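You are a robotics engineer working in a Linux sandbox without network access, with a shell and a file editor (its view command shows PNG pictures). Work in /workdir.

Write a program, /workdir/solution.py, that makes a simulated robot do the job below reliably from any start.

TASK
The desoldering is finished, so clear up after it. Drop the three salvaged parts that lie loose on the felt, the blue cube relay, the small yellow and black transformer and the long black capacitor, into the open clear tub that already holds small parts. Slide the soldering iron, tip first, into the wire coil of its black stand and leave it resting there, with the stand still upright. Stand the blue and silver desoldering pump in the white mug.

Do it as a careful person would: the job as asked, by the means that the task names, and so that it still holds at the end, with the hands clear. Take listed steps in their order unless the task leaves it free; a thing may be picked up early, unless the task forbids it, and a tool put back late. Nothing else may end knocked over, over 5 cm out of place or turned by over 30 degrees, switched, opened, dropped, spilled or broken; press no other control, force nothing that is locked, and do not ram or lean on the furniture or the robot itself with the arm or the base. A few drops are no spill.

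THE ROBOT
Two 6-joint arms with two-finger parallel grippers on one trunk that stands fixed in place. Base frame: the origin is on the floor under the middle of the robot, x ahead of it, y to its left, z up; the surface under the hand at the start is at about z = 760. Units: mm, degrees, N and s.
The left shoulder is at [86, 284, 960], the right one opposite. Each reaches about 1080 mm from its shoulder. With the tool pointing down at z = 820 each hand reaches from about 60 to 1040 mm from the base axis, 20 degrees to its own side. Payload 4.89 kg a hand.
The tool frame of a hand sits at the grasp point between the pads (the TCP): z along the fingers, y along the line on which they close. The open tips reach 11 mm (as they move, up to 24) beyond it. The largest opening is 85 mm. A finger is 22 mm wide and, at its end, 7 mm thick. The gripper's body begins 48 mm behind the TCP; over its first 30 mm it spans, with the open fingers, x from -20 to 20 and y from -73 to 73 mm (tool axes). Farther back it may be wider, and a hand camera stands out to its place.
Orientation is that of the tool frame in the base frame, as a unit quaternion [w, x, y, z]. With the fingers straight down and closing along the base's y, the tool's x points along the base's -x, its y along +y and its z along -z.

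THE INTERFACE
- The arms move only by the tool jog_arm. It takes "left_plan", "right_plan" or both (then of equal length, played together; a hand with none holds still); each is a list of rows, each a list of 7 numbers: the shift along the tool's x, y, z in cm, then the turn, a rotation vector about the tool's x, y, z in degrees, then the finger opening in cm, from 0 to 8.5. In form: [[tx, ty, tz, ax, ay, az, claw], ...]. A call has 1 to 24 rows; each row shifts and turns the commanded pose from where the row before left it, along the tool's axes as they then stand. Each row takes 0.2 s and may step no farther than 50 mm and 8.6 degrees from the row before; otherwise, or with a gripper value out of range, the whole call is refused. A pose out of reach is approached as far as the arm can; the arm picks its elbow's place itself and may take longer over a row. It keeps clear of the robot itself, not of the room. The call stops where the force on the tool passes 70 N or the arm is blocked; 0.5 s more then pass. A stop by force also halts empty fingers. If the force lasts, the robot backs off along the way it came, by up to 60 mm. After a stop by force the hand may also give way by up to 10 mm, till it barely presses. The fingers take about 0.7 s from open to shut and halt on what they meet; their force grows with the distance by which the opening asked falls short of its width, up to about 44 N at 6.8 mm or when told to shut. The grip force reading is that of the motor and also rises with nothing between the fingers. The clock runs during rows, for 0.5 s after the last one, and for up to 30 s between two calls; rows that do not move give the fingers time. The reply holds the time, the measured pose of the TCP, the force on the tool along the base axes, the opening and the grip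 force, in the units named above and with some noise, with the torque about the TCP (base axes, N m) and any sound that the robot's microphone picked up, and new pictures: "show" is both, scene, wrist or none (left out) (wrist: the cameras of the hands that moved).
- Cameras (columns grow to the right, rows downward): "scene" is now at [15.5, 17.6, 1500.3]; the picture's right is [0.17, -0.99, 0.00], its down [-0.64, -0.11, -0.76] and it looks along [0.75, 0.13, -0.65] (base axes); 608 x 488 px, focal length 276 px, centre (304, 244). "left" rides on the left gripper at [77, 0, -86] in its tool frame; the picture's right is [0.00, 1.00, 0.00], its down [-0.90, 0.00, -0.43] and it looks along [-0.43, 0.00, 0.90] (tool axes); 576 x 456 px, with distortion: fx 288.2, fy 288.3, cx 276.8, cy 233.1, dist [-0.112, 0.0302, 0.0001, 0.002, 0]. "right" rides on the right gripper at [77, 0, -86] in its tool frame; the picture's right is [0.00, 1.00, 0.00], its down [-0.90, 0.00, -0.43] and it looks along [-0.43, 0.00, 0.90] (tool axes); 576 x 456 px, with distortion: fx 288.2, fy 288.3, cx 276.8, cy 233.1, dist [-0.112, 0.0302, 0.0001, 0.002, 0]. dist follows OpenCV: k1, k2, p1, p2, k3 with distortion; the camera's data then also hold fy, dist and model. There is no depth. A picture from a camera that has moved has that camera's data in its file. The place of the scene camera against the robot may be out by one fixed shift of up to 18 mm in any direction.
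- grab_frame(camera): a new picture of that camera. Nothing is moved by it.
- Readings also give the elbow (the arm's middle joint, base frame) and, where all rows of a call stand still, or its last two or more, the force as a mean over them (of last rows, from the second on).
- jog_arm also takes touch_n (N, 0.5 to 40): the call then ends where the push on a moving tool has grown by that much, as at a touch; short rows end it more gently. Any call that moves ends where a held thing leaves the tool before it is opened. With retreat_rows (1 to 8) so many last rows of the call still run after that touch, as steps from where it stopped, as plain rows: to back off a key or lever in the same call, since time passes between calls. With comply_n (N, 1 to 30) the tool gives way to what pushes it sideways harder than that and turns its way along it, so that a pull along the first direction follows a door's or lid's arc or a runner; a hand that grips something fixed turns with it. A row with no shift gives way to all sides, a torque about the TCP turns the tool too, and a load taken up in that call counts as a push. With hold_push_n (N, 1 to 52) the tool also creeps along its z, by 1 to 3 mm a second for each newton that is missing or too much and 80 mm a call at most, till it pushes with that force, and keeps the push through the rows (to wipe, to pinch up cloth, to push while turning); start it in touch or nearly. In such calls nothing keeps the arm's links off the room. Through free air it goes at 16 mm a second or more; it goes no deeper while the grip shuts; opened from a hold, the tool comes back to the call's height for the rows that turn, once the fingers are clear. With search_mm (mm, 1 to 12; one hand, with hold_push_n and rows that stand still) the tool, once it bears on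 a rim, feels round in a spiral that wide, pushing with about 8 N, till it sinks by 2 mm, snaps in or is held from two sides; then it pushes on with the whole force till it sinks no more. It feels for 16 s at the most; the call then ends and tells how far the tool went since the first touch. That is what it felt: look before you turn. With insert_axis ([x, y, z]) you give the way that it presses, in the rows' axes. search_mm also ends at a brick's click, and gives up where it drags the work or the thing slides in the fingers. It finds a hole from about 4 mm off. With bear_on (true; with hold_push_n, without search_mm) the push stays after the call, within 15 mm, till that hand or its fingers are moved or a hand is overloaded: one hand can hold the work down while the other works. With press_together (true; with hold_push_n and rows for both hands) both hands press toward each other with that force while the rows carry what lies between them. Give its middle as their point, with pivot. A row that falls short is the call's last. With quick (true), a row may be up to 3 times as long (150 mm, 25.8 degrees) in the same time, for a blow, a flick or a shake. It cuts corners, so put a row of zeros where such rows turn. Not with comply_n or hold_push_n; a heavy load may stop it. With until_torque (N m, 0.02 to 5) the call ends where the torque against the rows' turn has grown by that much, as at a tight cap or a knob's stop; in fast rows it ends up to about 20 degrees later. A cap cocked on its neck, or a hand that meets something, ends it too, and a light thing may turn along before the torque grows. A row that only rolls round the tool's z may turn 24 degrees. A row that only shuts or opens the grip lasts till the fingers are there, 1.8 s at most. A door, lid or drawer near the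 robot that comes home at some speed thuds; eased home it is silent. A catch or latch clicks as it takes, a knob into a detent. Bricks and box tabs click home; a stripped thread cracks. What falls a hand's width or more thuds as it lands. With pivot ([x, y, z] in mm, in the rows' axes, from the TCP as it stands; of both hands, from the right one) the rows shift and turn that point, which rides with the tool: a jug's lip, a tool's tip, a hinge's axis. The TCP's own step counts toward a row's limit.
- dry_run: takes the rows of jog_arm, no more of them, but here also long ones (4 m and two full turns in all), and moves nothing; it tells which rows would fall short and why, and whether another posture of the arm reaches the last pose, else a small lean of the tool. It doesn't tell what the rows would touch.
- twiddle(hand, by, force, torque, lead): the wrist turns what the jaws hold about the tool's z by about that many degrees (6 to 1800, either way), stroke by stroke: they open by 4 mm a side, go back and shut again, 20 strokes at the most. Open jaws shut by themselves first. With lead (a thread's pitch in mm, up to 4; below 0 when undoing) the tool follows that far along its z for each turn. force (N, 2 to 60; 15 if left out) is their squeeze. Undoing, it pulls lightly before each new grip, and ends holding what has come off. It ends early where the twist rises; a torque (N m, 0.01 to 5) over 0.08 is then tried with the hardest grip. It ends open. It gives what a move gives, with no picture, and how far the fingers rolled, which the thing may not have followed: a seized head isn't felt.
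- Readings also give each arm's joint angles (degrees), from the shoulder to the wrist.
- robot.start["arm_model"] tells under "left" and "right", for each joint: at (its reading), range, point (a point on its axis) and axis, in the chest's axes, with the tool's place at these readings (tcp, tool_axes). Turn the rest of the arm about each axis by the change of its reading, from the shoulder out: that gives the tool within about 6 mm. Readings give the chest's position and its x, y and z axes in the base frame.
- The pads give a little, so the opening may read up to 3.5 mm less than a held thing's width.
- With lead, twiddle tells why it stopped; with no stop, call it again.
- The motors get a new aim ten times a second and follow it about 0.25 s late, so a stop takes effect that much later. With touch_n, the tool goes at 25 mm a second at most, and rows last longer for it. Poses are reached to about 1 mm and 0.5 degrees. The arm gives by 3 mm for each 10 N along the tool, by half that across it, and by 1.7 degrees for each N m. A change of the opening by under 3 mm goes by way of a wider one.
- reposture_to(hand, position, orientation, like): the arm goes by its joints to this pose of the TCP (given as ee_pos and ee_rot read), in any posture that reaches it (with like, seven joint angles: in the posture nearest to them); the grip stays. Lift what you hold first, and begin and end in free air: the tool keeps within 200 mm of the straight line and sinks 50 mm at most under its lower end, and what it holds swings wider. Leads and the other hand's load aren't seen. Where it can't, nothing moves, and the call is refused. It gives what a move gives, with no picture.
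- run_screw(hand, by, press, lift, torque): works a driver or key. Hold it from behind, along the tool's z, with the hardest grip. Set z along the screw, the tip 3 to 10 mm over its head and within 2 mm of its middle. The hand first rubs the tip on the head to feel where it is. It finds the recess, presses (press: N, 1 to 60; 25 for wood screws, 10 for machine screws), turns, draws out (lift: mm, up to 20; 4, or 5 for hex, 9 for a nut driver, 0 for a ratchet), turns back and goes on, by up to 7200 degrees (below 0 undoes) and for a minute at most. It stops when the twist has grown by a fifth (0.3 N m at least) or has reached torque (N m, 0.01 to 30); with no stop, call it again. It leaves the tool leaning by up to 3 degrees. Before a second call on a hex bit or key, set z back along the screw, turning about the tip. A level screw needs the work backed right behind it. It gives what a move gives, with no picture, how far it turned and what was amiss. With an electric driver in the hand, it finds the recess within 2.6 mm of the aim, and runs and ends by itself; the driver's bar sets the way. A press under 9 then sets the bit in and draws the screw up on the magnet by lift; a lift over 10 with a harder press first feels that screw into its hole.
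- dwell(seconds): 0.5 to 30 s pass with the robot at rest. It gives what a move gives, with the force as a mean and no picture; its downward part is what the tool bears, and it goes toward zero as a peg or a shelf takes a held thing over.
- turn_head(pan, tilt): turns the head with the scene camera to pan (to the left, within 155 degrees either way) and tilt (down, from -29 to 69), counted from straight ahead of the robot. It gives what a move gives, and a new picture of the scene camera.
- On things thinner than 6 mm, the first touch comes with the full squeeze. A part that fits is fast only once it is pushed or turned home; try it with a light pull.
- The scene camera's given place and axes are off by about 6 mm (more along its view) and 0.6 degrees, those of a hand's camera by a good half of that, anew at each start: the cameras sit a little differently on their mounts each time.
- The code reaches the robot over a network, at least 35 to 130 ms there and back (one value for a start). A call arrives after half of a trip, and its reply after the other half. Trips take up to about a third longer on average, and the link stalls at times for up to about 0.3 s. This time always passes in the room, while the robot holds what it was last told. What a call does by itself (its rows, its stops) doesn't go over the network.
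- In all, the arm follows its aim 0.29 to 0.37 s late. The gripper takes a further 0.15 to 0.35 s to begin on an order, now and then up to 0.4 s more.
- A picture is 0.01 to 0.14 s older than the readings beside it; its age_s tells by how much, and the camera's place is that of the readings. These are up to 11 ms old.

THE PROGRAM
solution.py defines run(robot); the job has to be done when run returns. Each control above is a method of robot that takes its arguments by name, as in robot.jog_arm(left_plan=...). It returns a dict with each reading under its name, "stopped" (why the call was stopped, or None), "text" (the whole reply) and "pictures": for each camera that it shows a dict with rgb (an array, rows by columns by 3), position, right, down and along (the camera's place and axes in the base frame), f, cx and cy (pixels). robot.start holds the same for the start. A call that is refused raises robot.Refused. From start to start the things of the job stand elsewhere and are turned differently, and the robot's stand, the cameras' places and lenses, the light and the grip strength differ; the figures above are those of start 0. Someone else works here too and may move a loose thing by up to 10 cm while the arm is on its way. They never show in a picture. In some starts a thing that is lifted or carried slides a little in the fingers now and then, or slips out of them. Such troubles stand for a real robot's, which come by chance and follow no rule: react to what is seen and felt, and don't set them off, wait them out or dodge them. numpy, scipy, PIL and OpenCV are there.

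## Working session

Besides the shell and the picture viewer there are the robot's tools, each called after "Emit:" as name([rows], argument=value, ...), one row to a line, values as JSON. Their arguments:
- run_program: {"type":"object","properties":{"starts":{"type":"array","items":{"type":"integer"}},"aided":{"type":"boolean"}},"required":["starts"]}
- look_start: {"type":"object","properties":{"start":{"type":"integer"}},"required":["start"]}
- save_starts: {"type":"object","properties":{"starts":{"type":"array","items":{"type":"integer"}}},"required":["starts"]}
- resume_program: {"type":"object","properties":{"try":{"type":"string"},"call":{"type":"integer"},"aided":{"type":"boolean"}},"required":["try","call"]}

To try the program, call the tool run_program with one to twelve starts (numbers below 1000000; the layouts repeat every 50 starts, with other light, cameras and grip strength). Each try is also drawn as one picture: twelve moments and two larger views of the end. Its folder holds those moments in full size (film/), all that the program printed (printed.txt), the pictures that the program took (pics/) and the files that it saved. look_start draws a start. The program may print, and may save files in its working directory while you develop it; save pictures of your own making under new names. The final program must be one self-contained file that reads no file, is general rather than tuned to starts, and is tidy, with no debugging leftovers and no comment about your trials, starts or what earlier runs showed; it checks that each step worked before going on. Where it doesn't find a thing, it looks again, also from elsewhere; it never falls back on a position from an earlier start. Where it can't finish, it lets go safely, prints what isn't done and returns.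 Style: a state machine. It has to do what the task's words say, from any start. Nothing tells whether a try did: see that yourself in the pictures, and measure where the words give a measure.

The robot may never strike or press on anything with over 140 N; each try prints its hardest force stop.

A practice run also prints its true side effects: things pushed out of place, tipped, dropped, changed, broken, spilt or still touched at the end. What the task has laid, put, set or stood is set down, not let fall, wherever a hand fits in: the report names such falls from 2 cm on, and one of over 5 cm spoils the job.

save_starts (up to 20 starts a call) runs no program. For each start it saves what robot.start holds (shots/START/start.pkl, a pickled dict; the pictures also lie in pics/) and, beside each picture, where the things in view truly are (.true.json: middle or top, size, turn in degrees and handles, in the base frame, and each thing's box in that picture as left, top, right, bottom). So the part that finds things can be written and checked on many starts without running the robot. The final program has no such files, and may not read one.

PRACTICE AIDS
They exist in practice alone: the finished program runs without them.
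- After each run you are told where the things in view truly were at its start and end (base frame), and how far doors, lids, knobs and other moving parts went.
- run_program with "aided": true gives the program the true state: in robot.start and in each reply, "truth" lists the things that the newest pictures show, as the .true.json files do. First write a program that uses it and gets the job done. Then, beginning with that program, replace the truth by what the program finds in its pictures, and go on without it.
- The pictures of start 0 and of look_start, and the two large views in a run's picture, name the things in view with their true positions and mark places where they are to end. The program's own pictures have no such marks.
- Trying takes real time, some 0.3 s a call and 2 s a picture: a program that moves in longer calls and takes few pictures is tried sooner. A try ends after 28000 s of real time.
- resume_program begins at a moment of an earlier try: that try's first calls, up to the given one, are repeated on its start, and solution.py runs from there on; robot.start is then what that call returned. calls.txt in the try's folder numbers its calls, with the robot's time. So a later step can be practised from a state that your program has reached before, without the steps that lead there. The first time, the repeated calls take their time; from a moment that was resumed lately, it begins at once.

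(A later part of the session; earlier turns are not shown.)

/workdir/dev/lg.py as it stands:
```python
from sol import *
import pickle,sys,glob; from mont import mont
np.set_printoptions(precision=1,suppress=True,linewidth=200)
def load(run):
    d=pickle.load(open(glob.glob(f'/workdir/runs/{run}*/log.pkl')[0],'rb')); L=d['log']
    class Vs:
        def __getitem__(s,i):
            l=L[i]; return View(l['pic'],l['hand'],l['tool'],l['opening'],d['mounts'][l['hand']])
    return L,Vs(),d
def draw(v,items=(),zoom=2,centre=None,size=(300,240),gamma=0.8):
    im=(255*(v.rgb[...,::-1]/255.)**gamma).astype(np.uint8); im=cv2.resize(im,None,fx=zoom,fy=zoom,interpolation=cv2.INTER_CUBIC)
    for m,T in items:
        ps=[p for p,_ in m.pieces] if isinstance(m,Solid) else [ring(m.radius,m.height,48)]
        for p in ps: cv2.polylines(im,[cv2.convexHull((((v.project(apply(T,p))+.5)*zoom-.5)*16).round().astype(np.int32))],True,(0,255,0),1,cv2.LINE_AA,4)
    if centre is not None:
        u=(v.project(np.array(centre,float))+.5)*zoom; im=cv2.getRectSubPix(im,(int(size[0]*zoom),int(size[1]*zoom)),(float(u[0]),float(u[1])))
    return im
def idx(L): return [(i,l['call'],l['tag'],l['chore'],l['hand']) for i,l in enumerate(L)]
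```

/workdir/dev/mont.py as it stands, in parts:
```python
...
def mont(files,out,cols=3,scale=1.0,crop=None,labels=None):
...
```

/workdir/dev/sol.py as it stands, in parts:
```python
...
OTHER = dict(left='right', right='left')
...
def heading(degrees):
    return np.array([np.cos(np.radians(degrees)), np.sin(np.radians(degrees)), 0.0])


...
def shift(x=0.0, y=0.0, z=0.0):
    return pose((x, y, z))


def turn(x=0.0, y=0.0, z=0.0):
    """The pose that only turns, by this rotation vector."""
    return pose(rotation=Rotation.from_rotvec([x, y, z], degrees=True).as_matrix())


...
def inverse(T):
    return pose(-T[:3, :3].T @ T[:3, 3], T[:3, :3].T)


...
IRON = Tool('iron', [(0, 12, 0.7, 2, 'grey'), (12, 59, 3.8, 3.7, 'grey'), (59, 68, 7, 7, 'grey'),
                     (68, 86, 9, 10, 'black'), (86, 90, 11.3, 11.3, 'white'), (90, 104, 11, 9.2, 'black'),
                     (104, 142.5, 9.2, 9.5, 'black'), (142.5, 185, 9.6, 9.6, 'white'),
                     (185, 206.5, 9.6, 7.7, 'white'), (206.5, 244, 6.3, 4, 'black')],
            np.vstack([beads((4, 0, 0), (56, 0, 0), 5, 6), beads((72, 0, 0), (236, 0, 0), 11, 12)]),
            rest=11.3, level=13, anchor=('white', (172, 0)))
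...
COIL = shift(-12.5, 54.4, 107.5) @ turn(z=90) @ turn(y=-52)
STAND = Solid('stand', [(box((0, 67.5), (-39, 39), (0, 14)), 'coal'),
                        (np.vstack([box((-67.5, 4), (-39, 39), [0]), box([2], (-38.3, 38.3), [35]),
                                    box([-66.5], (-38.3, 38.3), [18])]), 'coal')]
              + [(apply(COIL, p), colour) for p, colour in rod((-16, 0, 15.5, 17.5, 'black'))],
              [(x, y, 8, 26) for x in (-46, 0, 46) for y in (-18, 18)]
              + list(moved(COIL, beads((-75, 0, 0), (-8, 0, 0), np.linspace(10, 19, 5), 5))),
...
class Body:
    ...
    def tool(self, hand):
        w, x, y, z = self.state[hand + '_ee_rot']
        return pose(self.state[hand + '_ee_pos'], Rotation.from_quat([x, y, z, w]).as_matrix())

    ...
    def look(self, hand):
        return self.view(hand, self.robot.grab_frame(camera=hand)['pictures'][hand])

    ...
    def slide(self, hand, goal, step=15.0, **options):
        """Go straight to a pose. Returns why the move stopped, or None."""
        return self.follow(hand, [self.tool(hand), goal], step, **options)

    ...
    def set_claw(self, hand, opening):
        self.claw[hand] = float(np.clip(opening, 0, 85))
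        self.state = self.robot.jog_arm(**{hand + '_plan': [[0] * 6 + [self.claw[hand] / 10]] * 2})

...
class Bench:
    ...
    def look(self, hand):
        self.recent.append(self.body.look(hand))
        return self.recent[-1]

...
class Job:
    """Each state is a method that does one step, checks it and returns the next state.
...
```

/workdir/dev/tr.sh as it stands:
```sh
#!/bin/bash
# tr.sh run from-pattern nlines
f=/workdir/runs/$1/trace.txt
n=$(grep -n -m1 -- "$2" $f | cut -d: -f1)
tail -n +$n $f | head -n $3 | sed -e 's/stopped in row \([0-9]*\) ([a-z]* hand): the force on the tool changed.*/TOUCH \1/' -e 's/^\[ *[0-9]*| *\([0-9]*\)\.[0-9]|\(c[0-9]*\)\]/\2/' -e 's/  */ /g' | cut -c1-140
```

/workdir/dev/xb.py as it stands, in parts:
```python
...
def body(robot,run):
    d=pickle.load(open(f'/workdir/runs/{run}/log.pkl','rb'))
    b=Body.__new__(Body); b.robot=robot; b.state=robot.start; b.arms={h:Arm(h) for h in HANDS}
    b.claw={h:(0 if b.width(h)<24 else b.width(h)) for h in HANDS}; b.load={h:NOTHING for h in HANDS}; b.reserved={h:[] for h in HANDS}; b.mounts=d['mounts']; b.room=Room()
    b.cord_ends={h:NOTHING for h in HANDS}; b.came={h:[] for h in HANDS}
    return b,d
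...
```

```bash
cd /workdir && cat > dev/hook.py <<'E'
job.chores=[c for c in job.chores if c.thing is IRON]; job.chore=job.chores[0]
_X=open('x.txt','w'); np.set_printoptions(precision=2)
def P(*a): print(*a,file=_X,flush=True)
def ft(j,t=3):
    j.body.state=j.robot.dwell(seconds=t); return np.array(j.body.state[j.hand+'_mean force'])
def tru(j,tag=''):
    j.body.look(OTHER[j.hand]); s=_T['soldering iron stand']; i=_T['soldering iron']; P(tag,'stand',s['centre'],s['yaw'],s['tilt'],'iron',i['centre'],i['yaw'],i['tilt'])
def exp(j,_):
    b=j.body; h=j.hand; C=j.bench.places[STAND]@COIL; R=C[:3,:3]; seat=j.seat
    def at(d,u,v,t=0): return C@shift(0,u,v)@turn(y=t)@shift(68-d)@inverse(C)@seat
    def where():
        p=(inverse(C)@b.tool(h)@j.hold@shift(68))[:3,3]; return np.array([68-p[0],p[1],p[2]])
    def axis(): return [float(x) for x in -R[:,0]@b.tool(h)[:3,:3]]
    def out(): b.slide(h,shift(*R[:,0]*(where()[0]-63))@b.tool(h),4)
    tru(j); b.slide(h,at(54,0,1.4),4); F0=ft(j,10); P('F0',F0@R); b.slide(h,at(64,0,1.4),4)
    for du,dv in ((0,-1),(0,1),(1,0),(-1,0)):
        s=[]
        for r in (1.5,2.2,2.9,3.6,4.3):
            b.slide(h,at(64,r*du,1.4+r*dv),4); w=where(); F=(ft(j,4)-F0)@R; k=1+(dv!=0); s.append(f'{w[k]:.1f}:{F[k]:.2f}')
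            if abs(F[k])>0.5: break
        P(du,dv,*s)
    tru(j)
    for t,u in ((4,0),(4,1),(4,-1),(0,0),(2.5,0),(4,2)):
        b.slide(h,at(64,u,3.0,t),4); w0=where(); F1=ft(j)
        met=b.slide(h,at(74,u,3.0,t),0.75,touch_n=1.5); w=where()
        P('tilt',t,'u',u,'before',w0[1:],(F1-F0)@R,'touch',w)
        for k in range(3):
            step=b.tool(h)[:3,:3].T@R[:,2]*-0.012
            b.state=j.robot.jog_arm(**{h+'_plan':[[*map(float,step),0,0,0,0]]*10},hold_push_n=2,insert_axis=axis())
            P('    drag',where(),(np.array(b.state[h+'_contact_force'])-F0)@R,b.state['stopped'])
            if where()[0]>74: break
        out(); tru(j,'   ')
    b.slide(h,at(64,0,1.4),4); b.slide(h,at(74,0,1.4),0.75,touch_n=1.5); P('touch',where())
    b.state=j.robot.jog_arm(**{h+'_plan':[[0]*7]*2},hold_push_n=4,search_mm=3,insert_axis=axis()); P('search',where(),b.state['stopped'],b.state['text'][-500:])
    tru(j); raise _Stop
Job.feel_in=exp
E
```

```text
(no output)
```

Emit:
run_program(starts=[15,16], aided=true)

```text
start 15: the program ran to its end; ended at 404 s after 153 calls; force stops 0; side effects: iron is still touched; picture: runs/031_start15/film.png
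truly, at the start (base frame, mm): small yellow transformer middle [570.0, 130.0, 768.0], turned -90.0 degrees; clear parts tub middle [702.0, 129.0, 788.0], turned 110.0 degrees; blue relay middle [646.0, 284.0, 767.0], turned -35.0 degrees; long black capacitor middle [470.0, 120.0, 766.0], turned -90.0 degrees; soldering iron middle [472.0, -177.0, 771.0], turned -40.0 degrees; iron stand coil top [696.0, -77.0, 803.0], turned -117.0 degrees; blue desoldering pump middle [529.0, 21.0, 770.0], turned -1.0 degrees; mug middle [870.0, 41.0, 807.0], turned 9.0 degrees; soldering iron stand middle [699.0, -92.0, 818.0], turned -117.0 degrees; black speaker cabinet middle [611.0, 477.0, 945.0], turned -90.0 degrees; soldering iron heat dial middle [516.0, -213.0, 780.0], turned to 150.0 degrees (shut 0.0, open 250.0); desoldering pump release button middle [524.0, 21.0, 784.0], slid to -0.0 (shut 0.0, open 3.0); rosin lump middle [568.0, 250.0, 764.0], turned -90.0 degrees; desoldering pump plunger middle [565.0, 20.0, 774.0], slid to 45.0 (shut 0.0, open 48.0); brass wool middle [715.0, -250.0, 781.0], slid to -0.0 (shut 0.0, open 14.0); pale yellow disc capacitor middle [691.0, 147.0, 776.0], turned 129.0 degrees
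truly, at the end (base frame, mm): small yellow transformer middle [570.0, 130.0, 768.0], turned -90.0 degrees; clear parts tub middle [702.0, 129.0, 788.0], turned 110.0 degrees; blue relay middle [646.0, 284.0, 767.0], turned -35.0 degrees; soldering iron middle [763.0, -110.0, 904.0], turned -28.0 degrees; iron stand coil top [681.0, -69.0, 804.0], turned -119.0 degrees; blue desoldering pump middle [529.0, 21.0, 770.0], turned -1.0 degrees; mug middle [870.0, 41.0, 807.0], turned 9.0 degrees; soldering iron stand middle [685.0, -84.0, 819.0], turned -119.0 degrees; soldering iron heat dial middle [791.0, -124.0, 953.0], turned to 150.0 degrees (shut 0.0, open 250.0); tweezers leg middle [852.0, -87.0, 764.0], turned to -0.0 degrees (shut 0.0, open 5.0); steel tweezers middle [858.0, -95.0, 764.0], turned -90.0 degrees; solder slug middle [580.0, -45.0, 761.0], turned -2.0 degrees; brass wool middle [715.0, -250.0, 781.0], slid to -0.0 (shut 0.0, open 14.0); brass wool tip cleaner middle [715.0, -250.0, 775.0], turned -90.0 degrees; black flux brush middle [881.0, -222.0, 764.0], turned -87.0 degrees; desoldering pump plunger middle [565.0, 20.0, 774.0], slid to 45.0 (shut 0.0, open 48.0)
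truly, parts that move: soldering iron heat dial turns from 0 (shut) to 250 (open) degrees: 150 at the start, 150 to 150 on the way, 150 at the end; desoldering pump release button slides from 0 (shut) to 3 (open) mm: -0 at the start, -0 to -0 on the way, -0 at the end; desoldering pump plunger slides from 0 (shut) to 48 (open) mm: 45 at the start, 45 to 45 on the way, 45 at the end; brass wool slides from 0 (shut) to 14 (open) mm: -0 at the start, -0 to -0 on the way, -0 at the end; tweezers leg turns from 0 (shut) to 5 (open) degrees: -0 at the start, -0 to -0 on the way, -0 at the end

start 16: the program ran to its end; ended at 393 s after 143 calls; force stops 0; side effects: iron is still touched; picture: runs/031_start16/film.png
truly, at the start (base frame, mm): small yellow transformer middle [620.0, 230.0, 768.0], turned -90.0 degrees; clear parts tub middle [746.0, 327.0, 788.0], turned 107.0 degrees; blue relay middle [707.0, 172.0, 767.0], turned 147.0 degrees; long black capacitor middle [520.0, 220.0, 766.0], turned -90.0 degrees; soldering iron middle [476.0, -77.0, 771.0], turned -101.0 degrees; iron stand coil top [746.0, 23.0, 803.0], turned -117.0 degrees; blue desoldering pump middle [579.0, 121.0, 770.0], turned -1.0 degrees; mug middle [882.0, 198.0, 807.0], turned 4.0 degrees; soldering iron stand middle [749.0, 8.0, 818.0], turned -117.0 degrees; soldering iron heat dial middle [465.0, -133.0, 780.0], turned to 150.0 degrees (shut 0.0, open 250.0); black speaker cabinet middle [661.0, 577.0, 945.0], turned -90.0 degrees; soldering iron cord middle [611.0, -283.0, 766.0]; desoldering pump release button middle [574.0, 121.0, 784.0], slid to -0.0 (shut 0.0, open 3.0); brass wool middle [765.0, -150.0, 781.0], slid to -0.0 (shut 0.0, open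 14.0); rosin lump middle [618.0, 350.0, 764.0], turned -90.0 degrees; brass wool tip cleaner middle [765.0, -150.0, 775.0], turned -90.0 degrees
truly, at the end (base frame, mm): clear parts tub middle [746.0, 327.0, 788.0], turned 107.0 degrees; long black capacitor middle [520.0, 220.0, 766.0], turned -90.0 degrees; soldering iron middle [813.0, -7.0, 907.0], turned -26.0 degrees; iron stand coil top [733.0, 29.0, 803.0], turned -115.0 degrees; blue desoldering pump middle [579.0, 121.0, 770.0], turned -1.0 degrees; mug middle [882.0, 198.0, 807.0], turned 4.0 degrees; soldering iron stand middle [737.0, 13.0, 818.0], turned -115.0 degrees; soldering iron heat dial middle [838.0, -21.0, 957.0], turned to 150.0 degrees (shut 0.0, open 250.0); tweezers leg middle [902.0, 13.0, 764.0], turned to -0.0 degrees (shut 0.0, open 5.0); steel tweezers middle [908.0, 5.0, 764.0], turned -90.0 degrees; brass wool middle [765.0, -150.0, 781.0], slid to -0.0 (shut 0.0, open 14.0); brass wool tip cleaner middle [765.0, -150.0, 775.0], turned -90.0 degrees; soldering iron cord middle [823.0, -212.0, 828.0]; black flux brush middle [931.0, -122.0, 764.0], turned -87.0 degrees; desoldering pump plunger middle [615.0, 120.0, 774.0], slid to 45.0 (shut 0.0, open 48.0); solder wire reel middle [852.0, -263.0, 774.0], turned -110.0 degrees
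truly, parts that move: soldering iron heat dial turns from 0 (shut) to 250 (open) degrees: 150 at the start, 150 to 150 on the way, 150 at the end; desoldering pump release button slides from 0 (shut) to 3 (open) mm: -0 at the start, -0 to -0 on the way, -0 at the end; brass wool slides from 0 (shut) to 14 (open) mm: -0 at the start, -0 to -0 on the way, -0 at the end; desoldering pump plunger slides from 0 (shut) to 48 (open) mm: 45 at the start, 45 to 45 on the way, 45 at the end; tweezers leg turns from 0 (shut) to 5 (open) degrees: -0 at the start, -0 to -0 on the way, -0 at the end; left bench drawer slides from 0 (shut) to 320 (open) mm: 92 at the start, 92 to 92 on the way, 92 at the end
```

```bash
cd /workdir && for s in 15 16; do cat runs/031_start$s/x.txt; done
```

```text
 stand [699.0, -92.0, 818.0] -117.0 0 iron [784.0, -121.0, 927.0] -28.0 52
F0 [-0.7 -0.1 -0.5]
0 -1 0.3:-0.05 -0.0:0.02 -2.1:0.05 -2.7:0.18 -2.4:-0.10
0 1 3.0:-0.84
1 0 1.7:-0.05 1.9:-0.42 3.1:-0.80
-1 0 -0.9:0.03 -2.4:0.07 -2.7:0.08 -3.8:0.04 -4.8:0.43
 stand [698.0, -93.0, 818.0] -118.0 0 iron [768.0, -119.0, 913.0] -27.0 51
tilt 4 u 0 before [-0.12  3.17] [ 0.11 -0.22 -0.91] touch [69.57  0.57  3.64]
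    drag [69.68  0.94  2.45] [ 2.08  0.3  -0.29] None
    drag [69.69  0.57  0.69] [ 1.24 -0.33 -0.51] None
    drag [69.72  0.78 -0.02] [ 2.84 -1.24  2.14] None
    stand [695.0, -88.0, 818.0] -116.0 0 iron [776.0, -116.0, 910.0] -28.0 47
tilt 4 u 1 before [0.92 2.51] [-0.06  0.21 -0.07] touch [69.67  0.45  3.71]
    drag [69.73  0.23  2.85] [ 2.04 -0.68 -0.4 ] None
    drag [70.09  0.35  1.17] [ 1.67 -0.56  0.39] None
    drag [70.19  0.58  0.63] [3.02 0.55 1.75] None
    stand [695.0, -88.0, 818.0] -116.0 0 iron [775.0, -117.0, 910.0] -28.0 47
tilt 4 u -1 before [-0.94  1.86] [-0.08  0.03  0.  ] touch [69.94 -1.32  2.89]
    drag [70.04 -0.85  2.12] [ 3.43 -0.23  0.41] None
    drag [70.28 -0.69  1.09] [ 2.98 -0.07  1.31] None
    drag [69.35 -0.97 -0.26] [1.69 2.28 2.  ] None
    stand [697.0, -89.0, 818.0] -118.0 0 iron [775.0, -119.0, 909.0] -28.0 47
tilt 0 u 0 before [2.29 3.03] [-0.03  0.13 -0.05] touch [69.23  0.4   3.51]
    drag [68.86  0.75  1.86] [ 0.64 -1.9  -0.72] None
    drag [69.21  0.69  1.37] [3.36 0.12 1.16] None
    drag [68.95  0.77 -1.2 ] [ 1.03 -0.43  0.4 ] None
    stand [697.0, -89.0, 818.0] -118.0 0 iron [774.0, -115.0, 913.0] -28.0 51
tilt 2.5 u 0 before [-0.19  3.35] [-0.11  0.06 -0.07] touch [70.09 -1.28  3.64]
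    drag [70.9  -1.44  3.14] [1.76 0.32 1.9 ] None
    drag [70.45 -1.45  2.05] [ 2.   -0.49  2.41] None
    drag [69.69 -1.33  0.43] [ 1.86 -0.44  1.62] None
    stand [702.0, -93.0, 819.0] -118.0 1 iron [774.0, -118.0, 909.0] -27.0 49
tilt 4 u 2 before [1.69 2.67] [-0.34  0.03 -1.01] touch [70.69  2.05  4.51]
    drag [70.72  1.81  2.6 ] [-0.06  0.41 -0.32] None
    drag [70.61  1.92  1.74] [ 2.17 -0.58  2.2 ] None
    drag [70.11  2.42 -0.09] [0.94 1.12 1.5 ] None
    stand [696.0, -86.0, 819.0] -118.0 1 iron [777.0, -116.0, 908.0] -28.0 47
touch [67.25  0.7   0.75]
search [76.57  0.99  1.79] None rce: [-0.9, -2.5, 5.0]
right_mean force: [1.07, -0.51, 2.96]
right_ft_torque: [-0.04, 0.29, 0.11]
right_width: 18.5
right_grip_force: 31.1
right_joint angles: [17.8, 37.2, 0.0, 76.3, 125.9, 102.8, 44.4]
right_elbow: [302.8, -334.8, 1296.1]
right joints allow a turn about the tool's z of: [130.0, -220.0]
the right tool went since the first touch: [-3.2, 3.2, -4.6]
chest position: [0.1, -0.1, 959.9]
chest axes: [[1.0, 0.0, 0.0001], [0.0, 1.0, 0.0], [-0.0001, 0.0, 1.0]]
head pan, tilt: [-8.9, 44.6]
 stand [685.0, -84.0, 819.0] -119.0 1 iron [763.0, -110.0, 904.0] -28.0 46
 stand [749.0, 8.0, 818.0] -117.0 0 iron [833.0, -22.0, 929.0] -27.0 52
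F0 [-0.77 -0.1  -0.47]
0 -1 0.7:-0.03 -0.6:-0.03 -1.5:-0.11 -1.5:-0.04 -3.8:-0.03
0 1 2.7:-0.70
1 0 1.7:-0.05 2.3:0.09 2.8:-0.28 3.7:-0.42 4.3:-0.65
-1 0 -1.1:0.27 -2.3:0.61
 stand [749.0, 8.0, 818.0] -117.0 0 iron [820.0, -18.0, 915.0] -28.0 52
tilt 4 u 0 before [-0.69  2.16] [-0.14  0.16 -1.14] touch [70.59  0.86  2.77]
    drag [71.54  0.88  2.99] [ 2.16 -0.85  3.08] None
    drag [71.15  1.22  1.55] [2.07 0.99 2.06] None
    drag [70.39  1.32 -0.07] [ 2.45 -0.08  2.23] None
    stand [754.0, 6.0, 821.0] -117.0 0 iron [827.0, -17.0, 910.0] -27.0 48
tilt 4 u 1 before [0.92 3.96] [-1.85  0.14 -1.71] touch [71.44  1.13  2.97]
    drag [71.81  1.3   1.47] [ 0.25 -0.22  1.14] None
    drag [71.37  1.06  0.32] [ 2.33 -0.53  1.57] None
    drag [70.88  1.17 -0.75] [1.15 0.77 1.62] None
    stand [746.0, 10.0, 819.0] -116.0 1 iron [828.0, -17.0, 910.0] -27.0 48
tilt 4 u -1 before [-0.17  2.83] [0.21 0.02 0.01] touch [70.78 -1.67  4.11]
    drag [71.37 -2.1   2.78] [0.19 0.28 0.41] None
    drag [71.51 -1.87  1.88] [0.75 0.82 0.34] None
    drag [71.07 -2.16  0.95] [0.65 0.81 1.12] None
    stand [745.0, 10.0, 818.0] -117.0 0 iron [824.0, -19.0, 911.0] -27.0 48
tilt 0 u 0 before [-0.43  2.31] [ 0.22  0.09 -0.15] touch [71.67 -0.95  3.6 ]
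    drag [71.64 -0.14  2.66] [ 0.47  0.64 -0.28] None
    drag [71.77 -1.27  1.52] [ 2.08  0.42 -0.72] None
    drag [71.86 -0.67  1.07] [1.85 0.18 2.5 ] None
    stand [745.0, 10.0, 818.0] -117.0 0 iron [822.0, -16.0, 913.0] -27.0 52
tilt 2.5 u 0 before [0.66 2.55] [ 0.1   0.08 -0.11] touch [71.32  0.    3.31]
    drag [71.63  0.52  2.82] [0.94 0.24 0.26] None
    drag [71.65  0.33  1.13] [ 1.39 -0.39  0.49] None
    drag [71.52  0.11  0.63] [ 2.49 -0.3   1.69] None
    stand [744.0, 10.0, 818.0] -117.0 0 iron [824.0, -17.0, 912.0] -27.0 49
tilt 4 u 2 before [2.11 3.14] [ 0.1  -0.07 -0.03] touch [71.41  1.92  2.36]
    drag [71.56  2.12  1.67] [ 1.23 -0.97  0.7 ] None
    drag [70.8   2.27  0.27] [ 2.78 -2.23  3.1 ] None
    drag [70.44  2.6  -0.98] [2.29 0.72 1.78] None
    stand [746.0, 10.0, 819.0] -116.0 1 iron [828.0, -16.0, 911.0] -27.0 48
touch [71.09  0.19  0.67]
search [76.69  3.    6.35] None contact_force: [2.7, -0.6, 4.4]
right_mean force: [0.9, -0.65, 3.31]
right_ft_torque: [0.0, -0.06, -0.01]
right_width: 18.5
right_grip_force: 41.9
right_joint angles: [24.7, 47.8, 0.0, 61.0, 125.7, 105.9, 46.8]
right_elbow: [342.8, -280.3, 1244.2]
right joints allow a turn about the tool's z of: [120.0, -220.0]
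the right tool went since the first touch: [-5.1, 4.8, -1.1]
chest position: [0.1, -0.0, 959.9]
chest axes: [[1.0, 0.0, 0.0], [0.0, 1.0, 0.0], [0.0, 0.0, 1.0]]
head pan, tilt: [8.2, 43.5]
 stand [737.0, 13.0, 818.0] -115.0 0 iron [813.0, -7.0, 907.0] -26.0 50
```

```bash
cd /workdir && cat > dev/hook.py <<'E'
job.chores=[c for c in job.chores if c.thing is IRON]; job.chore=job.chores[0]
_X=open('x.txt','w'); np.set_printoptions(precision=1)
def P(*a): print(*a,file=_X,flush=True)
def ft(j,t=3):
    j.body.state=j.robot.dwell(seconds=t); return np.array(j.body.state[j.hand+'_mean force'])
def tru(j,tag=''):
    j.body.look(OTHER[j.hand]); s=_T['soldering iron stand']; i=_T['soldering iron']; P(tag,'stand',s['centre'],s['yaw'],s['tilt'],'iron',i['centre'],i['yaw'],i['tilt'])
def exp(j,_):
    b=j.body; h=j.hand; C=j.bench.places[STAND]@COIL; R=C[:3,:3]; seat=j.seat; c=np.zeros(3)
    def at(d,u,v,t=0): return C@shift(0,u+c[1],v+c[2])@turn(y=t)@shift(68-d)@inverse(C)@seat
    def where():
        p=(inverse(C)@b.tool(h)@j.hold@shift(68))[:3,3]-c; return np.array([68-p[0],p[1],p[2]])
    def axis(): return [float(x) for x in -R[:,0]@b.tool(h)[:3,:3]]
    def out(): b.slide(h,shift(*R[:,0]*(where()[0]-64))@b.tool(h),4)
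    tru(j); b.slide(h,at(54,0,0),4); F0=ft(j,20); b.slide(h,at(64,0,0),4)
    def probe(k,d=64,rs=np.arange(1,6,.4)):
        e=[]
        for sg in (1,-1):
            free=0
            for r in rs:
                b.slide(h,at(d,r*sg*(k==1),r*sg*(k==2)),4); w=where()[k]*sg; F=(ft(j,6)-F0)@R
                if F[k]*sg<-0.25: break
                free=max(free,w)
            e.append((free*sg,w*sg,F[k]))
        P('probe','uv'[k-1],*[f'{x:.2f}' for t in e for x in t]); return sum((a+b_)/4 for a,b_,_ in e)
    for k in (2,1,2): c[k]+=probe(k)
    P('centre',c); inside=False
    for t,v,n in ((0,0,14),(4,0.3,10),(-4,-0.3,6),(2,0,6)):
        s=[]
        for _ in range(n):
            b.slide(h,at(65,0,v,t),4); met=b.slide(h,at(76,0,v,t),0.6,touch_n=1.5); w=where(); s.append(f'{w[0]:.1f}({w[1]:.1f},{w[2]:.1f})')
            if w[0]>74 and not inside:
                inside=True; P('in',w); b.slide(h,at(80,0,0),1); probe(1,80,np.arange(0,3,.3)); probe(2,80,np.arange(0,3,.3))
                b.slide(h,at(92,0,0),1,touch_n=3); P('seat',where())
            out()
        P('tilt',t,*s)
    b.slide(h,at(64,0,0),4)
    for k in (2,1): c[k]+=probe(k)
    P('centre',c); tru(j)
    b.slide(h,at(65,0,1.8,3.5),4); b.slide(h,at(76,0,1.8,3.5),0.6,touch_n=1.2); P('touch',where(),(ft(j)-F0)@R)
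    b.set_claw(h,25); tru(j,'open'); ft(j); tru(j,'open')
    raise _Stop
Job.feel_in=exp
E
cd dev; python - <<'E'
import pickle,numpy as np
from sol import *
for run in ('030_start4','030_start11'):
    J=pickle.load(open(f'../runs/{run}/log.pkl','rb'))['jog']
    print(J[-1]['text'][:900]); break
E
```

```text
time_s: 416.6
left_ee_pos: [653.9, -45.3, 967.7]
left_ee_rot: [-0.199, 0.823, -0.359, 0.393]
left_contact_force: [0.5, 0.8, -0.3]
left_ft_torque: [0.02, -0.01, -0.03]
left_width: 85.0
left_grip_force: 0.2
left_joint angles: [37.4, 35.3, 0.0, 96.5, 176.3, 121.0, 157.2]
left_elbow: [251.9, 264.1, 1308.1]
right_ee_pos: [824.5, -64.5, 942.5]
right_ee_rot: [0.137, 0.241, 0.96, -0.033]
right_contact_force: [0.5, -0.1, -0.5]
right_ft_torque: [0.0, 0.01, 0.0]
right_width: 18.5
right_grip_force: 36.7
right_joint angles: [19.2, 47.5, 0.0, 55.9, 114.6, 101.8, 46.2]
right_elbow: [355.0, -312.1, 1246.9]
right joints allow a turn about the tool's z of: [130.0, -220.0]
chest position: [-0.0, -0.1, 960.0]
chest axes: [[1.0, 0.0, 0.0], [0.0, 1.0, 0.0], [0.0, 0.0, 1.0]]
head pan, tilt: [-2.8, 51.2]
```

Emit:
run_program(starts=[17,21], aided=true)

```text
start 17: the program ran to its end; ended at 864 s after 302 calls; force stops 0; side effects: iron is still touched; picture: runs/032_start17/film.png
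truly, at the start (base frame, mm): small yellow transformer middle [570.0, 130.0, 768.0], turned -90.0 degrees; clear parts tub middle [703.0, 154.0, 788.0], turned -166.0 degrees; blue relay middle [634.0, 68.0, 767.0], turned -47.0 degrees; long black capacitor middle [470.0, 120.0, 766.0], turned -90.0 degrees; soldering iron middle [569.0, -240.0, 771.0], turned 96.0 degrees; iron stand coil top [696.0, -77.0, 803.0], turned -117.0 degrees; blue desoldering pump middle [529.0, 21.0, 770.0], turned -1.0 degrees; mug middle [870.0, 65.0, 807.0], turned 63.0 degrees; soldering iron stand middle [699.0, -92.0, 818.0], turned -117.0 degrees; black speaker cabinet middle [611.0, 477.0, 945.0], turned -90.0 degrees; soldering iron heat dial middle [564.0, -183.0, 780.0], turned to 150.0 degrees (shut 0.0, open 250.0); rosin lump middle [568.0, 250.0, 764.0], turned -90.0 degrees; desoldering pump release button middle [524.0, 21.0, 784.0], slid to -0.0 (shut 0.0, open 3.0); pale yellow disc capacitor middle [684.0, 144.0, 776.0], turned -147.0 degrees; desoldering pump plunger middle [565.0, 20.0, 774.0], slid to 45.0 (shut 0.0, open 48.0); small black capacitor middle [706.0, 175.0, 769.0], turned -170.0 degrees
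truly, at the end (base frame, mm): small yellow transformer middle [570.0, 130.0, 768.0], turned -90.0 degrees; clear parts tub middle [703.0, 154.0, 788.0], turned -166.0 degrees; blue relay middle [634.0, 68.0, 767.0], turned -47.0 degrees; long black capacitor middle [470.0, 120.0, 766.0], turned -90.0 degrees; soldering iron middle [772.0, -113.0, 903.0], turned -27.0 degrees; iron stand coil top [688.0, -71.0, 803.0], turned -116.0 degrees; blue desoldering pump middle [529.0, 21.0, 770.0], turned -1.0 degrees; mug middle [870.0, 65.0, 807.0], turned 63.0 degrees; soldering iron stand middle [692.0, -86.0, 818.0], turned -116.0 degrees; soldering iron heat dial middle [805.0, -126.0, 949.0], turned to 150.0 degrees (shut 0.0, open 250.0); tweezers leg middle [852.0, -87.0, 764.0], turned to -0.0 degrees (shut 0.0, open 5.0); steel tweezers middle [858.0, -95.0, 764.0], turned -90.0 degrees; solder slug middle [623.0, -75.0, 761.0], turned -140.0 degrees; solder slug middle [604.0, -44.0, 761.0], turned -10.0 degrees; solder slug middle [580.0, -45.0, 761.0], turned -2.0 degrees; brass wool middle [715.0, -250.0, 781.0], slid to -0.0 (shut 0.0, open 14.0)
truly, parts that move: soldering iron heat dial turns from 0 (shut) to 250 (open) degrees: 150 at the start, 150 to 150 on the way, 150 at the end; desoldering pump release button slides from 0 (shut) to 3 (open) mm: -0 at the start, -0 to -0 on the way, -0 at the end; desoldering pump plunger slides from 0 (shut) to 48 (open) mm: 45 at the start, 45 to 45 on the way, 45 at the end; brass wool slides from 0 (shut) to 14 (open) mm: -0 at the start, -0 to -0 on the way, -0 at the end; tweezers leg turns from 0 (shut) to 5 (open) degrees: -0 at the start, -0 to -0 on the way, -0 at the end

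start 21: the program ran to its end; ended at 905 s after 320 calls; force stops 0; side effects: none; picture: runs/032_start21/film.png
truly, at the start (base frame, mm): small yellow transformer middle [570.0, 180.0, 768.0], turned -90.0 degrees; clear parts tub middle [686.0, 249.0, 788.0], turned 3.0 degrees; blue relay middle [671.0, 102.0, 767.0], turned 23.0 degrees; long black capacitor middle [470.0, 170.0, 766.0], turned -90.0 degrees; soldering iron middle [530.0, -173.0, 771.0], turned 70.0 degrees; iron stand coil top [696.0, -27.0, 803.0], turned -117.0 degrees; blue desoldering pump middle [529.0, 71.0, 770.0], turned -1.0 degrees; mug middle [828.0, 131.0, 807.0], turned -73.0 degrees; soldering iron stand middle [699.0, -42.0, 818.0], turned -117.0 degrees; black speaker cabinet middle [611.0, 527.0, 945.0], turned -90.0 degrees; soldering iron heat dial middle [549.0, -119.0, 780.0], turned to 150.0 degrees (shut 0.0, open 250.0); desoldering pump release button middle [524.0, 71.0, 784.0], slid to -0.0 (shut 0.0, open 3.0); desoldering pump plunger middle [565.0, 70.0, 774.0], slid to 45.0 (shut 0.0, open 48.0); brass wool middle [715.0, -200.0, 781.0], slid to -0.0 (shut 0.0, open 14.0); black capacitor middle [662.0, 264.0, 770.0], turned 128.0 degrees; pale yellow disc capacitor middle [707.0, 255.0, 776.0], turned 22.0 degrees
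truly, at the end (base frame, mm): small yellow transformer middle [570.0, 180.0, 768.0], turned -90.0 degrees; clear parts tub middle [686.0, 249.0, 788.0], turned 3.0 degrees; blue relay middle [671.0, 102.0, 767.0], turned 23.0 degrees; soldering iron middle [795.0, -52.0, 902.0], turned -17.0 degrees; iron stand coil top [704.0, -25.0, 803.0], turned -107.0 degrees; blue desoldering pump middle [529.0, 71.0, 770.0], turned -1.0 degrees; mug middle [828.0, 131.0, 807.0], turned -73.0 degrees; soldering iron stand middle [710.0, -39.0, 818.0], turned -107.0 degrees; soldering iron heat dial middle [830.0, -58.0, 948.0], turned to 150.0 degrees (shut 0.0, open 250.0); tweezers leg middle [852.0, -37.0, 764.0], turned to -0.0 degrees (shut 0.0, open 5.0); steel tweezers middle [858.0, -45.0, 764.0], turned -90.0 degrees; solder slug middle [623.0, -25.0, 761.0], turned -140.0 degrees; solder slug middle [604.0, 6.0, 761.0], turned -10.0 degrees; solder slug middle [580.0, 5.0, 761.0], turned -2.0 degrees; brass wool middle [715.0, -200.0, 781.0], slid to -0.0 (shut 0.0, open 14.0); brass wool tip cleaner middle [715.0, -200.0, 775.0], turned -90.0 degrees
truly, parts that move: soldering iron heat dial turns from 0 (shut) to 250 (open) degrees: 150 at the start, 150 to 150 on the way, 150 at the end; desoldering pump release button slides from 0 (shut) to 3 (open) mm: -0 at the start, -0 to -0 on the way, -0 at the end; desoldering pump plunger slides from 0 (shut) to 48 (open) mm: 45 at the start, 45 to 45 on the way, 45 at the end; brass wool slides from 0 (shut) to 14 (open) mm: -0 at the start, -0 to -0 on the way, -0 at the end; tweezers leg turns from 0 (shut) to 5 (open) degrees: -0 at the start, -0 to -0 on the way, -0 at the end
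align: the iron is not in line with the stand
```

```bash
cd /workdir && for s in 17 21; do cat runs/032_start$s/x.txt; done; dev/tr.sh 032_start21 "ALIGN iron" 22
```

```text
 stand [699.0, -92.0, 818.0] -117.0 0 iron [784.0, -122.0, 928.0] -28.0 51
probe v 1.97 2.67 -0.77 -3.51 -4.13 1.25
probe u 2.59 2.90 -0.64 -2.77 -3.15 0.78
probe v 1.75 2.47 -0.35 -3.11 -4.41 1.06
centre [ 0.  -0.1 -1.6]
tilt 0 67.3(-0.2,-0.6) 67.7(0.5,0.1) 67.5(-0.4,0.4) 67.6(-0.9,-0.6) 67.8(-0.4,0.3) 67.6(1.2,-0.9) 67.8(-0.9,-0.2) 67.9(0.5,-0.8) 67.8(0.5,0.2) 67.9(-0.8,-0.2) 68.3(0.3,0.5) 68.3(0.4,-0.1) 68.4(-0.6,0.3) 68.5(-0.4,-1.1)
tilt 4 68.2(0.2,-0.0) 68.6(-1.0,0.1) 69.0(0.4,0.5) 69.1(0.2,0.6) 69.1(1.1,0.5) 69.3(-0.2,1.0) 69.4(0.8,-0.0) 69.5(-0.1,0.4) 69.6(1.6,0.6) 69.3(-0.1,-0.0)
tilt -4 69.9(-0.1,0.2) 69.8(0.4,-0.5) 69.0(-0.1,-1.0) 69.6(-0.0,-0.6) 69.5(-0.3,-0.9) 69.4(0.1,0.4)
tilt 2 69.2(0.2,0.1) 69.3(0.8,-0.4) 69.4(-0.0,-0.4) 69.1(-0.0,0.1) 69.3(0.2,-0.6) 69.4(-0.8,0.2)
probe v 2.70 3.26 -0.45 -0.72 -2.11 1.01
probe u 3.23 3.87 -0.64 0.00 -1.75 0.62
centre [ 0.   1.2 -0.8]
 stand [696.0, -89.0, 818.0] -116.0 0 iron [773.0, -118.0, 912.0] -27.0 49
touch [72.7 -0.6  2.4] [ 0.7  0.6 -0.2]
open stand [692.0, -86.0, 818.0] -116.0 0 iron [772.0, -113.0, 903.0] -27.0 45
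open stand [692.0, -86.0, 818.0] -116.0 0 iron [772.0, -113.0, 903.0] -27.0 46
 stand [715.0, -41.0, 818.0] -108.0 0 iron [803.0, -57.0, 928.0] -18.0 51
probe v 3.13 3.47 -0.68 -3.05 -3.74 1.18
probe u 1.95 3.43 -0.38 -2.82 -3.54 0.86
probe v 1.60 2.71 -0.44 -3.13 -3.53 0.93
centre [ 0.  -0.2 -0.6]
tilt 0 67.1(-0.5,-0.3) 67.5(0.1,-0.1) 66.3(0.4,0.1) 66.6(-0.4,-0.1) 66.6(-0.2,-1.0) 66.7(-0.0,0.6) 66.8(0.6,0.2) 66.8(-0.0,0.4) 67.0(-1.3,-0.1) 67.1(1.3,0.8) 67.3(-0.5,-0.7) 67.7(0.4,0.0) 68.0(-0.7,0.2) 66.5(-0.1,0.4)
tilt 4 67.8(-0.1,0.3) 67.8(0.4,1.0) 68.2(0.2,0.4) 68.4(0.1,0.4) 68.4(0.4,1.4) 68.7(-0.1,0.9) 68.9(0.3,0.1) 69.2(-1.0,0.9) 69.6(0.0,0.4) 69.4(-0.0,1.8)
tilt -4 64.3(0.3,2.1) 69.3(0.3,-1.4) 68.2(-0.4,0.0) 68.1(-0.0,-0.3) 68.2(-0.2,-0.1) 68.2(-0.9,-0.2)
tilt 2 68.6(0.0,-0.1) 68.9(0.2,0.5) 69.4(0.1,-0.4) 69.4(0.0,-0.8) 69.3(1.3,-0.7) 69.4(-0.8,-0.2)
probe v 1.33 2.49 -0.34 -2.43 -2.80 0.59
probe u 3.69 4.28 -0.86 -1.41 -1.45 0.35
centre [ 0.  1. -1.]
 stand [713.0, -40.0, 818.0] -107.0 0 iron [792.0, -56.0, 912.0] -18.0 49
touch [70.8 -0.3  1.5] [ 0.3  0.2 -0.1]
open stand [710.0, -39.0, 818.0] -107.0 0 iron [795.0, -52.0, 902.0] -17.0 48
open stand [710.0, -39.0, 818.0] -107.0 0 iron [795.0, -52.0, 902.0] -17.0 48
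c56 ALIGN iron
c59 gaze left True [-162.7 -112.7 170.7]
c61 measure_hold tip [100.2 0. 107.9] axis [-41.2] err [-0.8 0.2 0.6 -0.5] tilt 51
c61 track stand 0.86 err [-0.3 -0.5 -0.3] tilt 0
c61 MOVED stand [14.4 -0.5] err [-0.3 -0.5 -0.3] tilt 0
c61 !! Trouble('the iron is not in line with the stand')
c61 RECOVER iron
c61 RELOCATE iron
c62 gaze left True [-64.8 59.4 318.3]
c63 find stand 0.86 [ 703.2 -37.9 -108.1] err [ 1. -1. -0.1] tilt 0
c63 CARRY iron
c69 carry seat [793.2 -54.1 938.7] z [ 1.8 -0.6 -9.8]
c69 ALIGN iron
c73 gaze left True [-165.5 -114.2 167.8]
c75 measure_hold tip [100.2 0. 107.9] axis [-41.2] err [-0.8 0.5 0.7 -0. ] tilt 51
c75 track stand 0.85 err [-0.4 -0.4 -0.1] tilt 0
c76 LOWER iron
c77 cord F(side,back,up) [ 14. -8. -81.]
c78 jog right [806.1 -57.7 958.8] F [ 0.4 -0.2 -1.6] w 18.3 
c80 measure_hold tip [101.3 0. 107.3] axis [-40.4] err [-0.6 0.5 -0.6 -0. ] tilt 51
c80 track stand 0.91 err [-0.1 -0.5 -0.1] tilt 0
c161 jog right [792.4 -54.7 939.6] F [0.5 0.1 1.2] w 18.3 TOUCH 7
```

```bash
cd /workdir/dev && cat > t26.py <<'E'
from lg import *
ims=[];lab=[]
for a in sys.argv[1:]:
    if 'start' in a: L,V,d=load(a); run=a; continue
    k=int(a); l=L[k]; t={x['name']:x for x in l['truth']}['soldering iron stand']
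    S=shift(*(np.array([*t['centre'][:2],760.])-13.5*heading(t['yaw']+90)))@turn(z=t['yaw'])
    ims.append(draw(V[k],zoom=4,centre=(S@COIL)[:3,3],size=(90,100),gamma=.6)); lab.append(f'{run[-7:]} c{l["call"]}')
mont(ims,'../view/a.png',4,labels=lab)
E
python t26.py 032_start17 -3 -1 032_start21 -3 -1
```

```text
(no output)
```

View /workdir/view/a.png

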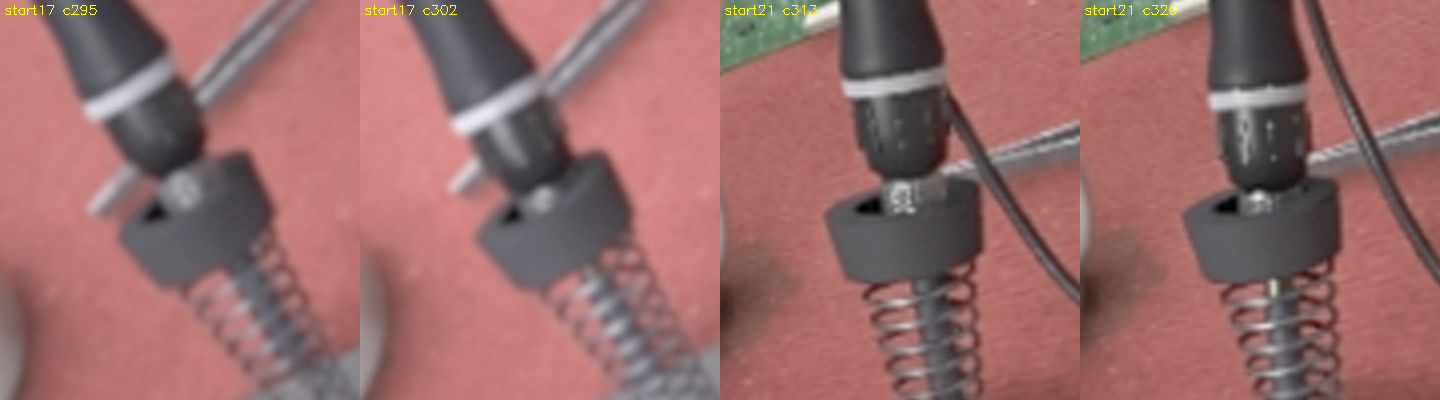

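```bash
cd /workdir/dev && python - <<'E'
from lg import *
L,V,d=load('028_start19')
for l in L:
    if l['call'] in (143,151):
        for t in l['truth']:
            if 'iron' in t['name'] and 'cord' not in t['name'] and 'dial' not in t['name']: print(l['call'],{k:v for k,v in t.items() if k!='box'})
for j in d['jog']:
    if 144<=j['call']<=149: print(j['call'],j['hand'],j['pos'],j['f'],j['w'],len(j['rows']),np.sum(j['rows'],0)[:6]*[10,10,10,1,1,1],[l for l in j['text'].split('\n') if 'torque' in l and j['hand'] in l or 'sound' in l or 'mean' in l and j['hand'] in l])
E
```

```text
143 {'name': 'soldering iron', 'centre': [833.0, -21.0, 927.0], 'size': [246.0, 22.0, 22.0], 'yaw': -29.0, 'tilt': 52, 'foot_top_z': [824.0, 1031.0]}
143 {'name': 'iron stand coil', 'top': [746.0, 23.0, 803.0], 'size': [18.0, 18.0], 'yaw': -117.0}
143 {'name': 'soldering iron stand', 'centre': [749.0, 8.0, 818.0], 'size': [135.0, 105.0, 117.0], 'yaw': -117.0, 'tilt': 0, 'foot_top_z': [760.0, 877.0]}
151 {'name': 'soldering iron', 'centre': [813.0, -11.0, 894.0], 'size': [246.0, 22.0, 22.0], 'yaw': -27.0, 'tilt': 52, 'foot_top_z': [792.0, 996.0]}
151 {'name': 'iron stand coil', 'top': [746.0, 23.0, 803.0], 'size': [18.0, 18.0], 'yaw': -117.0}
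151 {'name': 'soldering iron stand', 'centre': [749.0, 8.0, 818.0], 'size': [135.0, 105.0, 117.0], 'yaw': -117.0, 'tilt': 0, 'foot_top_z': [760.0, 877.0]}
144 right [835.0, -24.9, 957.9] [ 0.2  0.2 -0.4] 18.1 1 [-0.7 -0.1 -0.1  0.3 -0.3 -0.3] ['right_ft_torque: [0.02, 0.03, -0.02]']
145 right [829.0, -22.8, 952.2] [-0.3 -0.7 -1. ] 18.1 2 [ 7.7 -0.6  5.7 -0.2 -0.2 -0.2] ['right_ft_torque: [0.01, 0.02, -0.02]']
146 right [821.4, -18.1, 940.5] [ 1.5 -0.6  0.2] 18.1 15 [16.1  0.  15.2 -0.2 -0.2 -0.2] ['right_ft_torque: [0.03, 0.0, 0.02]']
147 right [832.4, -24.3, 935.6] [ 0.9 -0.5 -0.6] 18.1 4 [-12.   -2.2   6.6  -0.9   7.9   1. ] ['right_ft_torque: [-0.14, -0.05, 0.06]']
148 right [832.5, -24.5, 935.5] [-0.8 -1.  -0.2] 38.5 2 [0. 0. 0. 0. 0. 0.] ['right_mean force: [-0.09, -0.24, -0.09]', 'right_ft_torque: [0.02, 0.01, -0.02]']
149 right [826.7, -29.4, 995.1] [0.3 1.1 0. ] 38.5 4 [ -0.   0. -60.   0.   0.   0.] ['right_ft_torque: [0.05, -0.01, 0.01]']
```

```bash
cd /workdir && cat > dev/hook.py <<'E'
job.chores=[c for c in job.chores if c.thing is IRON]; job.chore=job.chores[0]
_X=open('x.txt','w'); np.set_printoptions(precision=1)
def P(*a): print(*a,file=_X,flush=True)
def ft(j,t=3):
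    j.body.state=j.robot.dwell(seconds=t); return np.array(j.body.state[j.hand+'_mean force'])
def tru(j,tag=''):
    j.body.look(OTHER[j.hand]); s=_T['soldering iron stand']; i=_T['soldering iron']; P(tag,'stand',s['centre'],s['yaw'],s['tilt'],'iron',i['centre'],i['yaw'],i['tilt'])
def exp(j,_):
    b=j.body; h=j.hand; C=j.bench.places[STAND]@COIL; R=C[:3,:3]; seat=j.seat; c=np.zeros(3)
    def at(d,u,v,t=0): return C@shift(c[0],u+c[1],v+c[2])@turn(y=t)@shift(68-d)@inverse(C)@seat
    def where():
        p=(inverse(C)@b.tool(h)@j.hold@shift(68))[:3,3]-c; return np.array([68-p[0],p[1],p[2]])
    def axis(): return [float(x) for x in -R[:,0]@b.tool(h)[:3,:3]]
    def out(): b.slide(h,shift(*R[:,0]*(where()[0]-64))@b.tool(h),4)
    tru(j); b.slide(h,at(54,0,0),4); F0=ft(j,20); b.slide(h,at(64,0,0),4)
    def probe(k,d=64,rs=np.arange(1.5,7,.5),ends=(1,-1)):
        e=[]
        for sg in ends:
            free=0.5
            for r in rs:
                b.slide(h,at(d,r*sg*(k==1),r*sg*(k==2)),4); w=where()[k]*sg; F=(ft(j,6)-F0)@R
                if F[k]*sg<-0.25: break
                free=max(free,w)
            e.append((free*sg,w*sg,F[k]))
        P('  probe','uv'[k-1],*[f'{x:.1f}' for t in e for x in t]); return sum((a+b_)/4 for a,b_,_ in e)
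    inside=False
    for t,N,du in ((3.5,1.5,0),(3.5,1.5,0),(3.5,3,0),(2,1.5,0),(5,1.5,0),(3.5,1,0)):
        b.slide(h,at(64,0,0),4)
        for k in (2,1): c[k]+=probe(k)
        b.slide(h,at(65,du,1.3,t),4); F1=ft(j)-F0; met=b.slide(h,at(76,du,1.3,t),0.6,touch_n=1.2); w=where(); P('tilt',t,'N',N,'centre',c,'pre',F1@R,'touch',w)
        for k in range(6):
            step=b.tool(h)[:3,:3].T@R[:,2]*-0.006
            b.state=j.robot.jog_arm(**{h+'_plan':[[*map(float,step),0,0,0,0]]*10+[[0]*7]*6},hold_push_n=N,insert_axis=axis())
            P('    drag',where(),(np.array(b.state.get(h+'_mean force',b.state[h+'_contact_force']))-F0)@R,b.state['stopped'] or '')
            if where()[0]>w[0]+3.5: break
        if where()[0]>w[0]+3.5:
            x=where(); b.slide(h,at(x[0],x[1],x[2]),2); b.slide(h,at(92,x[1],x[2]),1,touch_n=3); P('SEAT',where()); tru(j)
            if where()[0]>80 and not inside:
                inside=True; c[1:]+=x[1:]; probe(1,80,np.arange(0,3,.3)); probe(2,80,np.arange(0,3,.3))
        else: c[0]-=w[0]-68.5
        out()
    tru(j); raise _Stop
Job.feel_in=exp
E
```

```text
(no output)
```

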